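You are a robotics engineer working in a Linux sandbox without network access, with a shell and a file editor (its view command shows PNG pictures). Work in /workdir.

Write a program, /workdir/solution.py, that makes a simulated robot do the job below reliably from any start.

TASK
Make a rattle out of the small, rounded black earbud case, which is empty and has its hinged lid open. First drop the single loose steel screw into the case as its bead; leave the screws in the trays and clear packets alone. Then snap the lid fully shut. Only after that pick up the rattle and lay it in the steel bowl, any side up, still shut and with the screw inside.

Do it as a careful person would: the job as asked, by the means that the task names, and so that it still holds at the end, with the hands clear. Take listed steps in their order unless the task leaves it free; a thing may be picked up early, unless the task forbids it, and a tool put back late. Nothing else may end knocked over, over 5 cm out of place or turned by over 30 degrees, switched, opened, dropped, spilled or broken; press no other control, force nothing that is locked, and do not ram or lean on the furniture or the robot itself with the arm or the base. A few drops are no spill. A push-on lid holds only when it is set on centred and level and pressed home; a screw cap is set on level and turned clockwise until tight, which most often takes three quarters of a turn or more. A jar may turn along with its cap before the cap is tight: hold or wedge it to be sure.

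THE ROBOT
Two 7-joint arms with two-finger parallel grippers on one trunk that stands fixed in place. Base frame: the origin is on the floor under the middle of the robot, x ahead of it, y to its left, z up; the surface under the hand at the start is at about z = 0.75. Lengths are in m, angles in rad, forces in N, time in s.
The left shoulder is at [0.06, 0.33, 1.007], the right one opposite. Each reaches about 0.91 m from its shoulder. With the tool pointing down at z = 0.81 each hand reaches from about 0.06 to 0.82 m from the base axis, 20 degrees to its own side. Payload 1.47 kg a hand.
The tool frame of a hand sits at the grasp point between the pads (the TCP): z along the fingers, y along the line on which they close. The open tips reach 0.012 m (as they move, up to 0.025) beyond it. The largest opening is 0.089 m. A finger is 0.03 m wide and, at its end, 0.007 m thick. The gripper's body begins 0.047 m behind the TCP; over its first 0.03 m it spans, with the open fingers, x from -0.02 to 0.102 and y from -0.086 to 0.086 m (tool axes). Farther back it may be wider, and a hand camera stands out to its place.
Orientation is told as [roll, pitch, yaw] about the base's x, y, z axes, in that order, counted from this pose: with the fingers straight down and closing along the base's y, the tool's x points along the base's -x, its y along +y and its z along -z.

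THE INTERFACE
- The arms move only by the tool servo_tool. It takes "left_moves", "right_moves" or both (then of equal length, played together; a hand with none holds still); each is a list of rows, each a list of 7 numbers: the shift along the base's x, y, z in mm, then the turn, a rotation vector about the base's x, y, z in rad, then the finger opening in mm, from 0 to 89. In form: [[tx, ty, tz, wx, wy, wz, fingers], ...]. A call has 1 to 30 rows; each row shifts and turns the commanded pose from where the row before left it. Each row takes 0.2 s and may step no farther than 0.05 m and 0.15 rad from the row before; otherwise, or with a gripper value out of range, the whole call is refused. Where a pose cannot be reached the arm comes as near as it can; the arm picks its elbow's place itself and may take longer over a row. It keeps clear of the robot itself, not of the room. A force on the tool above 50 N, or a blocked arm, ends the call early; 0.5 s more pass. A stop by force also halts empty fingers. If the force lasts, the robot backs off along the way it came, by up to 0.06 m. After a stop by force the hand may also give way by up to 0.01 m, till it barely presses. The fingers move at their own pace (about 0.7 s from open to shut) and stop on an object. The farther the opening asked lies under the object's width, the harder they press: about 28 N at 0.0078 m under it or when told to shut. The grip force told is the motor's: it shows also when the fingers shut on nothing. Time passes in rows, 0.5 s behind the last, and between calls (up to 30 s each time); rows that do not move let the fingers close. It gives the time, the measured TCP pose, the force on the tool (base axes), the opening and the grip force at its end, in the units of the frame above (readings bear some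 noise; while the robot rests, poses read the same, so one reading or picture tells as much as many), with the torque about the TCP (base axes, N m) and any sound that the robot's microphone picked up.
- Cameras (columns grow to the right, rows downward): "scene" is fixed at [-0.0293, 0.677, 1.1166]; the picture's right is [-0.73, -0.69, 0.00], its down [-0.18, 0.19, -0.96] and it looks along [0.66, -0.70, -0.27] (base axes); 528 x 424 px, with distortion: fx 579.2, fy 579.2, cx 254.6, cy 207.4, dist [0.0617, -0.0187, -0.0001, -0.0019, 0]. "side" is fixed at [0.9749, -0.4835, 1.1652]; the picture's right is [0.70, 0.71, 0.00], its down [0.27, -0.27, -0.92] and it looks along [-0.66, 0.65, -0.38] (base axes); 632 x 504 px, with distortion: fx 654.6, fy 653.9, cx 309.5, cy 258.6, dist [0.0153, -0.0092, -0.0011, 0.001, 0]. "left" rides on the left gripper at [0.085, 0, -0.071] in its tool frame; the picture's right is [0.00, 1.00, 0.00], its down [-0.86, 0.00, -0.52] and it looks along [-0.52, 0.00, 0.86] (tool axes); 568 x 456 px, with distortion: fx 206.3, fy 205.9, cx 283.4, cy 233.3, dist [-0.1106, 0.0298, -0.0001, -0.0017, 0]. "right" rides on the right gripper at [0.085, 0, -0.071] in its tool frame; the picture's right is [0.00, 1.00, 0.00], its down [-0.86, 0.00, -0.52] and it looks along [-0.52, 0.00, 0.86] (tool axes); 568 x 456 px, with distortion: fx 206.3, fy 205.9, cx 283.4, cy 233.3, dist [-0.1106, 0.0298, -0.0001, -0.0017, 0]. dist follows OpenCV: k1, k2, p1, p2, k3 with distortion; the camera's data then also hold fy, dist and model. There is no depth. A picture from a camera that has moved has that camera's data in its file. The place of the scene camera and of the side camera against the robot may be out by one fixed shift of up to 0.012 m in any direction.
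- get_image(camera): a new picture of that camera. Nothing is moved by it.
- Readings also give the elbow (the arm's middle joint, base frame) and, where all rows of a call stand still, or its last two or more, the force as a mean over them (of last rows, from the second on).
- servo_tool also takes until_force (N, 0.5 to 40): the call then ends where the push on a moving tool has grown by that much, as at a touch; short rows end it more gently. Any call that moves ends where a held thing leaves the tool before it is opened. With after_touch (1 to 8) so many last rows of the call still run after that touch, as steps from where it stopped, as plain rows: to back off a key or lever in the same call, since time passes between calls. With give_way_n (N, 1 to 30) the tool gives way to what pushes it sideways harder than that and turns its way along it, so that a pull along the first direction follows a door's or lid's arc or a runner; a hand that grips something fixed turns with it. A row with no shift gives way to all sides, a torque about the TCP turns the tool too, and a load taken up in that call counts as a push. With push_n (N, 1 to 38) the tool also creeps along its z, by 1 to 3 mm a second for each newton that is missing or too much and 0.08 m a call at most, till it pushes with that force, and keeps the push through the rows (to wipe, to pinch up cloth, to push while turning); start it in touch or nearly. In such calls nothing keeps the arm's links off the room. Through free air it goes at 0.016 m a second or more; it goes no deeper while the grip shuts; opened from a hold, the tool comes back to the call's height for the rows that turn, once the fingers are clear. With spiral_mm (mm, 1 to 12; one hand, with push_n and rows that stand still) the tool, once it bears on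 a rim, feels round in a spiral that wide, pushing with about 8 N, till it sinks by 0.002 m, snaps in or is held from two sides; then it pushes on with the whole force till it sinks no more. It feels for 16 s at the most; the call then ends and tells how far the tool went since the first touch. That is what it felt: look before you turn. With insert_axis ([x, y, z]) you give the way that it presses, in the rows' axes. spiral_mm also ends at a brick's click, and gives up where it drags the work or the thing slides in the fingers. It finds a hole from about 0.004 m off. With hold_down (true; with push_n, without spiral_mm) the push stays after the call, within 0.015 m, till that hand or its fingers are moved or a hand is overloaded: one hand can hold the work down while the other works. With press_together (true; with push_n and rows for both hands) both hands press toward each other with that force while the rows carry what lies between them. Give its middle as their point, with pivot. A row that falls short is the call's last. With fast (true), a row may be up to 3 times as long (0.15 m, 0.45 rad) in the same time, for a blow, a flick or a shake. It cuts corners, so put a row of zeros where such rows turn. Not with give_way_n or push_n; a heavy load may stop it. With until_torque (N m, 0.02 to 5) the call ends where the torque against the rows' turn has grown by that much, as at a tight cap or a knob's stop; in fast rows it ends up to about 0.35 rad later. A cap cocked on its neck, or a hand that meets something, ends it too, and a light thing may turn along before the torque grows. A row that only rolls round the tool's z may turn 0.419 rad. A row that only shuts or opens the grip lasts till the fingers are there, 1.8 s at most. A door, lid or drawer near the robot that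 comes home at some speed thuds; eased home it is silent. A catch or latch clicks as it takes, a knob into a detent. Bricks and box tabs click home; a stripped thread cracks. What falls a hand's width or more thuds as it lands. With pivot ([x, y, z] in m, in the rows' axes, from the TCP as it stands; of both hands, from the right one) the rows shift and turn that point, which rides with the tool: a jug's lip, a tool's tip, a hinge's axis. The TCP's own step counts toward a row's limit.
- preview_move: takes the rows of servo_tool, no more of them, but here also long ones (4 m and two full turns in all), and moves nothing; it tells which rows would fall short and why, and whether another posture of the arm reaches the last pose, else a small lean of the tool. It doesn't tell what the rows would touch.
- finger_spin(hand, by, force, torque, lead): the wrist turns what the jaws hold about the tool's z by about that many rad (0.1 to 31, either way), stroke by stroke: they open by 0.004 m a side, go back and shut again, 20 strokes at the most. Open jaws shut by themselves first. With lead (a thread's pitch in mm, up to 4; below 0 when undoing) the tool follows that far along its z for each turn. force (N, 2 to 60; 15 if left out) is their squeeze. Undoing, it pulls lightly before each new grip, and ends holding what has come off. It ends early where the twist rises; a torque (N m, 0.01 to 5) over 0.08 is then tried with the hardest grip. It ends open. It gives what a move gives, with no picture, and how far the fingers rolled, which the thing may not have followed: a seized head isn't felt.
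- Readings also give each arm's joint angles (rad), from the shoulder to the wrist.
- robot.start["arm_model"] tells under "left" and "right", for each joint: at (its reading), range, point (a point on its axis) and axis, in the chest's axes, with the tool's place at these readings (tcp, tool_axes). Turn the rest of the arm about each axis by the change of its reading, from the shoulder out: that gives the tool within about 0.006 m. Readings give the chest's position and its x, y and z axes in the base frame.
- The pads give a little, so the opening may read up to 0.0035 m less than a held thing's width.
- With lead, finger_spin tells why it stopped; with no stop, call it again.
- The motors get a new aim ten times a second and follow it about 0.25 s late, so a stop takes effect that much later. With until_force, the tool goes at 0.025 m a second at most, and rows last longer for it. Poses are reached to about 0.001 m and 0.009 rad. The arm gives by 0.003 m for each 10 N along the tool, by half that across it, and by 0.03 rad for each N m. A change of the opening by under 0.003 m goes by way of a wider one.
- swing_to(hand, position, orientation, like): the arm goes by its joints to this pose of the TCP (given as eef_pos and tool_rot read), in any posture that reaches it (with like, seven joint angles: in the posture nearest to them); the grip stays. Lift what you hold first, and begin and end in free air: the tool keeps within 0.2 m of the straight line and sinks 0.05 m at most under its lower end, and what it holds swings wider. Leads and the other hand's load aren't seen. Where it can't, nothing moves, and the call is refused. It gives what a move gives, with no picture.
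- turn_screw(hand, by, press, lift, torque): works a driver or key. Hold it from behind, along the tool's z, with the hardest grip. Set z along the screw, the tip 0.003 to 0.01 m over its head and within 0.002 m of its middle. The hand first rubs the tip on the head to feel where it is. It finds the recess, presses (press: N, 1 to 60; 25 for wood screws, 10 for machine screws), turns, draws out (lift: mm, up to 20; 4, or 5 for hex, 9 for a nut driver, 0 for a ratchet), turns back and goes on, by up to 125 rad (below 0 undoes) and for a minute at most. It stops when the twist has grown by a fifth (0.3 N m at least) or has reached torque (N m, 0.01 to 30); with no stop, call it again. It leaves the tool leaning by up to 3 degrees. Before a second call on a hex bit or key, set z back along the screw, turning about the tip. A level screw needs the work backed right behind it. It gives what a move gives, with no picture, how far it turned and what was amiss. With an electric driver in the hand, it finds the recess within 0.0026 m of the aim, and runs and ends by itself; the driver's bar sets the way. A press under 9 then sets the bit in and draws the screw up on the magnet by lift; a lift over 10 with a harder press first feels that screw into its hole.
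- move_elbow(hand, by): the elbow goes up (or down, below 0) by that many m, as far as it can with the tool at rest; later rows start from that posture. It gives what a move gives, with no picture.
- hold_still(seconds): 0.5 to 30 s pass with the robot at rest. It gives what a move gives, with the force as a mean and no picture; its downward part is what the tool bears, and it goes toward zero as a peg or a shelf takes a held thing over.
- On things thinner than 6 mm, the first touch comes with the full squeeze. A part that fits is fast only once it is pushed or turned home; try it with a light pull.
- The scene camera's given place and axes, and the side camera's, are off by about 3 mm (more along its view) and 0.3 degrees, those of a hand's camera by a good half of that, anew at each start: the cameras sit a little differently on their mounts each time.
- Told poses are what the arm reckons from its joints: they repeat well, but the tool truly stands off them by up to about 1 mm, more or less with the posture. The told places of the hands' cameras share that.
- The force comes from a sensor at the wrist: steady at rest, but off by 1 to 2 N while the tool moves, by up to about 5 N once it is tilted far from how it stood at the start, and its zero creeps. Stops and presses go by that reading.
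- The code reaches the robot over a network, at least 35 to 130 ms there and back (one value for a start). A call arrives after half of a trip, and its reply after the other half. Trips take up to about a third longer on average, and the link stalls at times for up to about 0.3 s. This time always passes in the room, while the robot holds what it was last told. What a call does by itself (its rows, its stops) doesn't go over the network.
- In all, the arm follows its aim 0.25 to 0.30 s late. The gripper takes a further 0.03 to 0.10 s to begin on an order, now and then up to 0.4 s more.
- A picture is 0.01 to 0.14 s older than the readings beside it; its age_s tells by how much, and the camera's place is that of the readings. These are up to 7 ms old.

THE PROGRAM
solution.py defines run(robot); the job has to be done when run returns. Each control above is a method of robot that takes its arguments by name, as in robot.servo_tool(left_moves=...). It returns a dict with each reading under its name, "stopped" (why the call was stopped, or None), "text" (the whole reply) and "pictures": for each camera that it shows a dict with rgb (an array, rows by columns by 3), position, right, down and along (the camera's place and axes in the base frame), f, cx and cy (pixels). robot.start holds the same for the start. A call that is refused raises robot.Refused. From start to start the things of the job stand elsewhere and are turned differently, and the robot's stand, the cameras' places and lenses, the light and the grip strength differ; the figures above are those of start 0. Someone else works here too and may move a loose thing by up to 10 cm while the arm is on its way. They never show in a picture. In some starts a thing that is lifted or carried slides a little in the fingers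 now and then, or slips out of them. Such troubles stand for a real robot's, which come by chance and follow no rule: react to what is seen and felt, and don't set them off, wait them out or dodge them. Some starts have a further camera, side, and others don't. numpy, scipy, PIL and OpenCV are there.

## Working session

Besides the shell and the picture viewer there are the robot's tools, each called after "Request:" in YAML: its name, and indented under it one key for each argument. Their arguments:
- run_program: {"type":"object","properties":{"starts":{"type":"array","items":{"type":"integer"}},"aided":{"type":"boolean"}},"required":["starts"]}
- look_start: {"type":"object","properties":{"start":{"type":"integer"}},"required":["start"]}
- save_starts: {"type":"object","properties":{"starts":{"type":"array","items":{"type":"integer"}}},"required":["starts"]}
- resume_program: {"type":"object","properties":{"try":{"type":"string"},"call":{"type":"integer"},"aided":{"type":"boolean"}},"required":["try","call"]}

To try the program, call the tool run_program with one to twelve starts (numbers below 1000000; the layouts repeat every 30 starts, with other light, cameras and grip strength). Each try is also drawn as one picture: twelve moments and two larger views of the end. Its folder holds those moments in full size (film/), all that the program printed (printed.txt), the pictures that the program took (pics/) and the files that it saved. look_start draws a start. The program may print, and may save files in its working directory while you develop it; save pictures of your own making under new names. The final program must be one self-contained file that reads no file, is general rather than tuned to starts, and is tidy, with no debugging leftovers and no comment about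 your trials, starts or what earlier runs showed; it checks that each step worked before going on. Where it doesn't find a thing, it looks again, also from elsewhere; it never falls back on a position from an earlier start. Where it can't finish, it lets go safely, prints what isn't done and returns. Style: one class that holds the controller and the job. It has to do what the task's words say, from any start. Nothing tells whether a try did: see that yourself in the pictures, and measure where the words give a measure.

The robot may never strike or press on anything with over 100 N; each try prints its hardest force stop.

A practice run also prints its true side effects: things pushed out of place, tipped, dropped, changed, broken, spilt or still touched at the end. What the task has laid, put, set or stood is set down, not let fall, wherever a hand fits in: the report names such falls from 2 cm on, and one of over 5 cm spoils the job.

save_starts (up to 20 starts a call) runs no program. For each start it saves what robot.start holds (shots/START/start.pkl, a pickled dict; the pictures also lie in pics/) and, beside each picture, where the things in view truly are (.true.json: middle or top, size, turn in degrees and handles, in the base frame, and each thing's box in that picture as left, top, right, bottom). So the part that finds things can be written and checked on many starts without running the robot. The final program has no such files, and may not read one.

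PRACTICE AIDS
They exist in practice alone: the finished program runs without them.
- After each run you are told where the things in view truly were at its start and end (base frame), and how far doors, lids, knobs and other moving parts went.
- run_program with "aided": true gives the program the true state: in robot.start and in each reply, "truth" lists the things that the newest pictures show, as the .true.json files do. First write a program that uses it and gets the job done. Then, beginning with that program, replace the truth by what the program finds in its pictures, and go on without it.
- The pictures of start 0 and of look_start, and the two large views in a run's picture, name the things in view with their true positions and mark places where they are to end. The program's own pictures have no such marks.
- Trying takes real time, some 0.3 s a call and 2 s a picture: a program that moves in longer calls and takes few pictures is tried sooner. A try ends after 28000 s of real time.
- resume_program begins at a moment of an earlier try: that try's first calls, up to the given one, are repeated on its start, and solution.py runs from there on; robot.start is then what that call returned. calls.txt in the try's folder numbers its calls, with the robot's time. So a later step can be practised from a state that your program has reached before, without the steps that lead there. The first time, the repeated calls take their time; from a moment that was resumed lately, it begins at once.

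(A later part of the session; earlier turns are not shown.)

Request:
run_program:
  starts: [0]
  aided: true

```text
start 0: the program ran to its end; ended at 78 s after 68 calls; force stops 0; side effects: none; picture: runs/005_start0/film.png
truly, at the start (base frame, m): screw middle [0.532, 0.034, 0.752], turned 43.0 degrees; earbud case middle [0.599, -0.117, 0.76], turned -42.0 degrees; earbud case lid middle [0.62, -0.094, 0.789], turned to 100.0 degrees (shut 0.0, open 100.0); steel bowl middle [0.59, 0.33, 0.773], turned 149.0 degrees; blanking plate middle [0.654, 0.024, 0.768], turned 180.0 degrees; black phone middle [0.699, -0.149, 0.759], turned -71.0 degrees
truly, at the end (base frame, m): screw middle [0.584, 0.337, 0.765], turned 36.0 degrees; earbud case middle [0.59, 0.327, 0.764], turned -70.0 degrees; earbud case lid middle [0.59, 0.327, 0.778], turned to -0.0 degrees (shut 0.0, open 100.0); steel bowl middle [0.59, 0.33, 0.773], turned 149.0 degrees; clear wrapper middle [0.734, 0.425, 0.754], its own corners [[0.763, 0.368, 0.752], [0.78, 0.467, 0.752], [0.71, 0.483, 0.755], [0.685, 0.386, 0.752]], 98% lying open; green card scrap middle [0.71, 0.534, 0.753], its own corners [[0.681, 0.55, 0.753], [0.716, 0.501, 0.753], [0.739, 0.518, 0.752], [0.704, 0.566, 0.754]], 100% lying open; wrapped screw packet middle [0.816, 0.274, 0.757], its own corners [[0.834, 0.258, 0.757], [0.825, 0.296, 0.756], [0.797, 0.289, 0.757], [0.807, 0.251, 0.757]], 100% lying open; wrapped screw packet middle [0.849, 0.354, 0.757], its own corners [[0.843, 0.377, 0.756], [0.828, 0.342, 0.756], [0.855, 0.331, 0.757], [0.868, 0.367, 0.757]], 100% lying open; clear switch sleeve middle [0.86, 0.385, 0.761], its own corners [[0.86, 0.448, 0.762], [0.82, 0.335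, 0.759], [0.859, 0.321, 0.759], [0.9, 0.434, 0.762]], 84% lying open; piano switch rocker middle [0.867, 0.404, 0.771], turned to 0.0 degrees (shut 0.0, open 10.0); wrapped piano switch middle [0.867, 0.404, 0.761], turned -110.0 degrees; clear wrapper middle [0.798, 0.611, 0.755], its own corners [[0.752, 0.586, 0.752], [0.826, 0.568, 0.764], [0.845, 0.632, 0.752], [0.767, 0.655, 0.754]], 95% lying open; clear switch sleeve middle [0.824, 0.242, 0.761], its own corners [[0.86, 0.191, 0.762], [0.828, 0.306, 0.759], [0.789, 0.296, 0.759], [0.819, 0.179, 0.762]], 83% lying open; piano switch rocker middle [0.859, 0.534, 0.771], turned to 0.0 degrees (shut 0.0, open 10.0); wrapped piano switch middle [0.859, 0.534, 0.761], turned -35.0 degrees; piano switch rocker middle [0.829, 0.223, 0.771], turned to 0.0 degrees (shut 0.0, open 10.0)
truly, parts that move: earbud case lid turns from 0 (shut) to 100 (open) degrees: 100 at the start, -0 to 100 on the way, -0 at the end; piano switch rocker turns from 0 (shut) to 10 (open) degrees: 0 at the start, 0 to 0 on the way, 0 at the end; piano switch rocker turns from 0 (shut) to 10 (open) degrees: 0 at the start, 0 to 0 on the way, 0 at the end; piano switch rocker turns from 0 (shut) to 10 (open) degrees: 0 at the start, 0 to 0 on the way, 0 at the end; piano switch rocker turns from 0 (shut) to 10 (open) degrees: 0 at the start, 0 to 0 on the way, 0 at the end; piano switch rocker turns from 0 (shut) to 10 (open) degrees: 0 at the start, 0 to 0 on the way, 0 at the end
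1] 68.0 6 case [0.599, -0.117, 0.76] -41.0 2 lid 0.1 bowl [0.59, 0.33, 0.773]
39 r 45.6 [0.5983, -0.1182, 0.8028] err [0.6 0.3 6.8] [0.0, -0.003, -0.731] F [0.2, -0.3, 1.1] gap 0.0 21.8 ["stopped in row 5 (right hand): the force on the tool changed by as much as was asked; the commanded pose now lies on the row's line, as far along as t"]
shut 43 48.1   T screw [0.589, -0.112, 0.761] 67.0 6 case [0.6, -0.118, 0.76] -42.0 2 lid -0.0 bowl [0.59, 0.33, 0.773]
shut_over 47 55.1   T screw [0.589, -0.112, 0.761] 67.0 6 case [0.6, -0.118, 0.76] -42.0 2 lid -0.0 bowl [0.59, 0.33, 0.773]
pick_hover 50 58.6   T screw [0.589, -0.112, 0.761] 67.0 6 case [0.6, -0.118, 0.76] -42.0 2 lid -0.0 bowl [0.59, 0.33, 0.773]
51 l 60.9 [0.5982, -0.1162, 0.7796] err [-0.3  0.5  0.6] [-0.001, -0.002, 2.408] F [0.2, 0.1, -0.1] gap 0.0659 0.1 []
52 l 62.6 [0.5984, -0.1167, 0.7798] err None [-0.001, -0.002, 2.408] F [-0.2, 0.1, 0.3] gap 0.0422 27.9 []
gripped 53 62.6   T screw [0.589, -0.112, 0.761] 67.0 6 case [0.6, -0.118, 0.76] -42.0 2 lid -0.0 bowl [0.59, 0.33, 0.773]
54 l 65.0 [0.5977, -0.1163, 0.8502] err [-0.8  0.4  0.2] [-0.001, -0.002, 2.408] F [-0.5, -0.2, -0.6] gap 0.0422 27.8 []
lifted 55 65.0   T screw [0.589, -0.111, 0.831] 67.0 6 case [0.599, -0.118, 0.831] -42.0 2 lid 0.0 bowl [0.59, 0.33, 0.773]
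56 l 69.2 [0.5604, 0.4092, 0.8511] err None [0.0, -0.002, 1.918] F [-0.1, -0.2, -0.2] gap 0.0422 28.5 []
bowl_over 57 69.2   T screw [0.555, 0.418, 0.833] 39.0 6 case [0.561, 0.407, 0.832] -70.0 2 lid 0.3 bowl [0.59, 0.33, 0.773]
bowl_hover 59 70.4   T screw [0.583, 0.338, 0.832] 39.0 6 case [0.59, 0.328, 0.832] -70.0 2 lid 0.3 bowl [0.59, 0.33, 0.773]
61 l 73.4 [0.59, 0.3292, 0.7842] err [ 0.  -0.8 19.2] [0.0, 0.0, 1.918] F [-0.1, -0.2, 0.3] gap 0.0422 27.2 ["stopped in row 5 (left hand): the force on the tool changed by as much as was asked; the commanded pose now lies on the row's line, as far along as th"]
in_bowl 62 73.4   T screw [0.584, 0.338, 0.766] 39.0 6 case [0.59, 0.327, 0.765] -70.0 1 lid 0.3 bowl [0.59, 0.33, 0.773]
63 l 75.2 [0.5892, 0.3302, 0.7845] err None [0.0, 0.0, 1.918] F [-0.1, 0.4, -0.2] gap 0.0503 0.1 []
released 64 75.2   T screw [0.584, 0.337, 0.765] 36.0 5 case [0.59, 0.327, 0.764] -70.0 0 lid -0.0 bowl [0.59, 0.33, 0.773]
65 l 76.8 [0.5891, 0.3313, 0.8504] err [-0.9  1.3  0.4] [0.0, 0.0, 1.916] F [0.2, 0.1, 0.3] gap 0.0503 0.0 []
final 68 78.0   T screw [0.584, 0.337, 0.765] 36.0 5 case [0.59, 0.327, 0.764] -70.0 0 lid -0.0 bowl [0.59, 0.33, 0.773]
```

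```bash
cd /workdir; d=$(ls -d runs/* | tail -1); echo $d; cut -c1-220 $d/printed.txt; ls $d
```

```text
runs/005_start0
survey 5 3.5   T screw [0.532, 0.034, 0.752] 43.0 5 case [0.599, -0.117, 0.76] -42.0 2 lid 100.0 bowl [0.59, 0.33, 0.773]
case_a 8 11.2   T screw [0.532, 0.034, 0.752] 43.0 5 case [0.599, -0.117, 0.76] -42.0 2 lid 100.0 bowl [0.59, 0.33, 0.773]
case_b 10 14.0   T screw [0.532, 0.034, 0.752] 43.0 5 case [0.599, -0.117, 0.76] -42.0 2 lid 100.0 bowl [0.59, 0.33, 0.773]
screw_over 12 15.6   T screw [0.532, 0.034, 0.752] 43.0 5 case [0.599, -0.117, 0.76] -42.0 2 lid 100.0 bowl [0.59, 0.33, 0.773]
screw_hover 15 19.4   T screw [0.532, 0.034, 0.752] 43.0 5 case [0.599, -0.117, 0.76] -42.0 2 lid 100.0 bowl [0.59, 0.33, 0.773]
17 r 21.8 [0.5321, 0.0338, 0.7754] err [ 0.1 -0.2 10.4] [0.0, 0.0, -2.391] F [0.2, 0.0, 0.5] gap 0.0196 0.0 ["stopped in row 5 (right hand): the force on the tool changed by as much as was asked; the commanded pose now l
screw_low 19 22.6   T screw [0.532, 0.034, 0.752] 43.0 5 case [0.599, -0.117, 0.76] -42.0 2 lid 100.0 bowl [0.59, 0.33, 0.773]
20 r 23.6 [0.5313, 0.0349, 0.7757] err None [0.002, 0.0, -2.391] F [0.1, 0.3, 0.4] gap 0.0052 26.6 []
22 r 26.0 [0.5319, 0.035, 0.8497] err [-0.1  1.  -0.3] [0.002, 0.0, -2.391] F [0.2, 0.0, -0.1] gap 0.0052 26.7 []
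screw_held 23 26.0   T screw [0.532, 0.034, 0.826] 44.0 34 case [0.599, -0.117, 0.76] -42.0 2 lid 100.0 bowl [0.59, 0.33, 0.773]
case_c 25 28.4   T screw [0.63, -0.197, 0.826] 113.0 34 case [0.599, -0.117, 0.76] -42.0 2 lid 100.0 bowl [0.59, 0.33, 0.773]
26 r 30.6 [0.59, -0.1091, 0.8495] err [-1.   0.7 -0.5] [0.002, -0.002, -2.3] F [0.1, 0.0, 0.1] gap 0.0052 26.9 []
drop_hover 27 30.6   T screw [0.59, -0.11, 0.826] 49.0 33 case [0.599, -0.117, 0.76] -42.0 2 lid 100.0 bowl [0.59, 0.33, 0.773]
29 r 33.1 [0.5903, -0.1095, 0.7952] err [-0.7  0.3 -0.8] [0.002, -0.002, -2.299] F [0.0, 0.2, -0.1] gap 0.0052 26.8 []
30 r 34.2 [0.5903, -0.1094, 0.7957] err None [0.002, -0.002, -2.299] F [0.0, 0.0, 0.2] gap 0.0129 0.1 []
dropped 33 37.7   T screw [0.589, -0.111, 0.761] 66.0 6 case [0.599, -0.117, 0.76] -42.0 2 lid 100.0 bowl [0.59, 0.33, 0.773]
lid_hover 35 39.2   T screw [0.589, -0.111, 0.761] 66.0 6 case [0.599, -0.117, 0.76] -42.0 2 lid 100.0 bowl [0.59, 0.33, 0.773]
37 r 44.0 [0.5971, -0.1181, 0.807] err None [-0.002, -0.003, -0.731] F [0.2, 0.1, 0.1] gap 0.0 22.4 ['heard: click']
swept 38 44.0   T screw [0.588, -0.111, 0.761] 68.0 6 case [0.599, -0.117, 0.76] -41.0 2 lid 0.1 bowl [0.59, 0.33, 0.773]
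39 r 45.6 [0.5983, -0.1182, 0.8028] err [0.6 0.3 6.8] [0.0, -0.003, -0.731] F [0.2, -0.3, 1.1] gap 0.0 21.8 ["stopped in row 5 (right hand): the force on the tool changed by as much as was asked; the commanded pose now l
shut 43 48.1   T screw [0.589, -0.112, 0.761] 67.0 6 case [0.6, -0.118, 0.76] -42.0 2 lid -0.0 bowl [0.59, 0.33, 0.773]
shut_over 47 55.1   T screw [0.589, -0.112, 0.761] 67.0 6 case [0.6, -0.118, 0.76] -42.0 2 lid -0.0 bowl [0.59, 0.33, 0.773]
pick_hover 50 58.6   T screw [0.589, -0.112, 0.761] 67.0 6 case [0.6, -0.118, 0.76] -42.0 2 lid -0.0 bowl [0.59, 0.33, 0.773]
51 l 60.9 [0.5982, -0.1162, 0.7796] err [-0.3  0.5  0.6] [-0.001, -0.002, 2.408] F [0.2, 0.1, -0.1] gap 0.0659 0.1 []
52 l 62.6 [0.5984, -0.1167, 0.7798] err None [-0.001, -0.002, 2.408] F [-0.2, 0.1, 0.3] gap 0.0422 27.9 []
gripped 53 62.6   T screw [0.589, -0.112, 0.761] 67.0 6 case [0.6, -0.118, 0.76] -42.0 2 lid -0.0 bowl [0.59, 0.33, 0.773]
54 l 65.0 [0.5977, -0.1163, 0.8502] err [-0.8  0.4  0.2] [-0.001, -0.002, 2.408] F [-0.5, -0.2, -0.6] gap 0.0422 27.8 []
lifted 55 65.0   T screw [0.589, -0.111, 0.831] 67.0 6 case [0.599, -0.118, 0.831] -42.0 2 lid 0.0 bowl [0.59, 0.33, 0.773]
56 l 69.2 [0.5604, 0.4092, 0.8511] err None [0.0, -0.002, 1.918] F [-0.1, -0.2, -0.2] gap 0.0422 28.5 []
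bowl_over 57 69.2   T screw [0.555, 0.418, 0.833] 39.0 6 case [0.561, 0.407, 0.832] -70.0 2 lid 0.3 bowl [0.59, 0.33, 0.773]
bowl_hover 59 70.4   T screw [0.583, 0.338, 0.832] 39.0 6 case [0.59, 0.328, 0.832] -70.0 2 lid 0.3 bowl [0.59, 0.33, 0.773]
61 l 73.4 [0.59, 0.3292, 0.7842] err [ 0.  -0.8 19.2] [0.0, 0.0, 1.918] F [-0.1, -0.2, 0.3] gap 0.0422 27.2 ["stopped in row 5 (left hand): the force on the tool changed by as much as was asked; the commanded pose now li
in_bowl 62 73.4   T screw [0.584, 0.338, 0.766] 39.0 6 case [0.59, 0.327, 0.765] -70.0 1 lid 0.3 bowl [0.59, 0.33, 0.773]
63 l 75.2 [0.5892, 0.3302, 0.7845] err None [0.0, 0.0, 1.918] F [-0.1, 0.4, -0.2] gap 0.0503 0.1 []
released 64 75.2   T screw [0.584, 0.337, 0.765] 36.0 5 case [0.59, 0.327, 0.764] -70.0 0 lid -0.0 bowl [0.59, 0.33, 0.773]
65 l 76.8 [0.5891, 0.3313, 0.8504] err [-0.9  1.3  0.4] [0.0, 0.0, 1.916] F [0.2, 0.1, 0.3] gap 0.0503 0.0 []
final 68 78.0   T screw [0.584, 0.337, 0.765] 36.0 5 case [0.59, 0.327, 0.764] -70.0 0 lid -0.0 bowl [0.59, 0.33, 0.773]
calls.txt
film
film.png
log.pkl
pics
printed.txt
solution.py
```

```bash
cd /workdir; (echo "import builtins
def print(*a,**k):
    with open('log.txt','a') as f: builtins.print(*a,**k,file=f)"; cat dev/base.py dev/e3.py) > solution.py
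```

```text
(no output)
```

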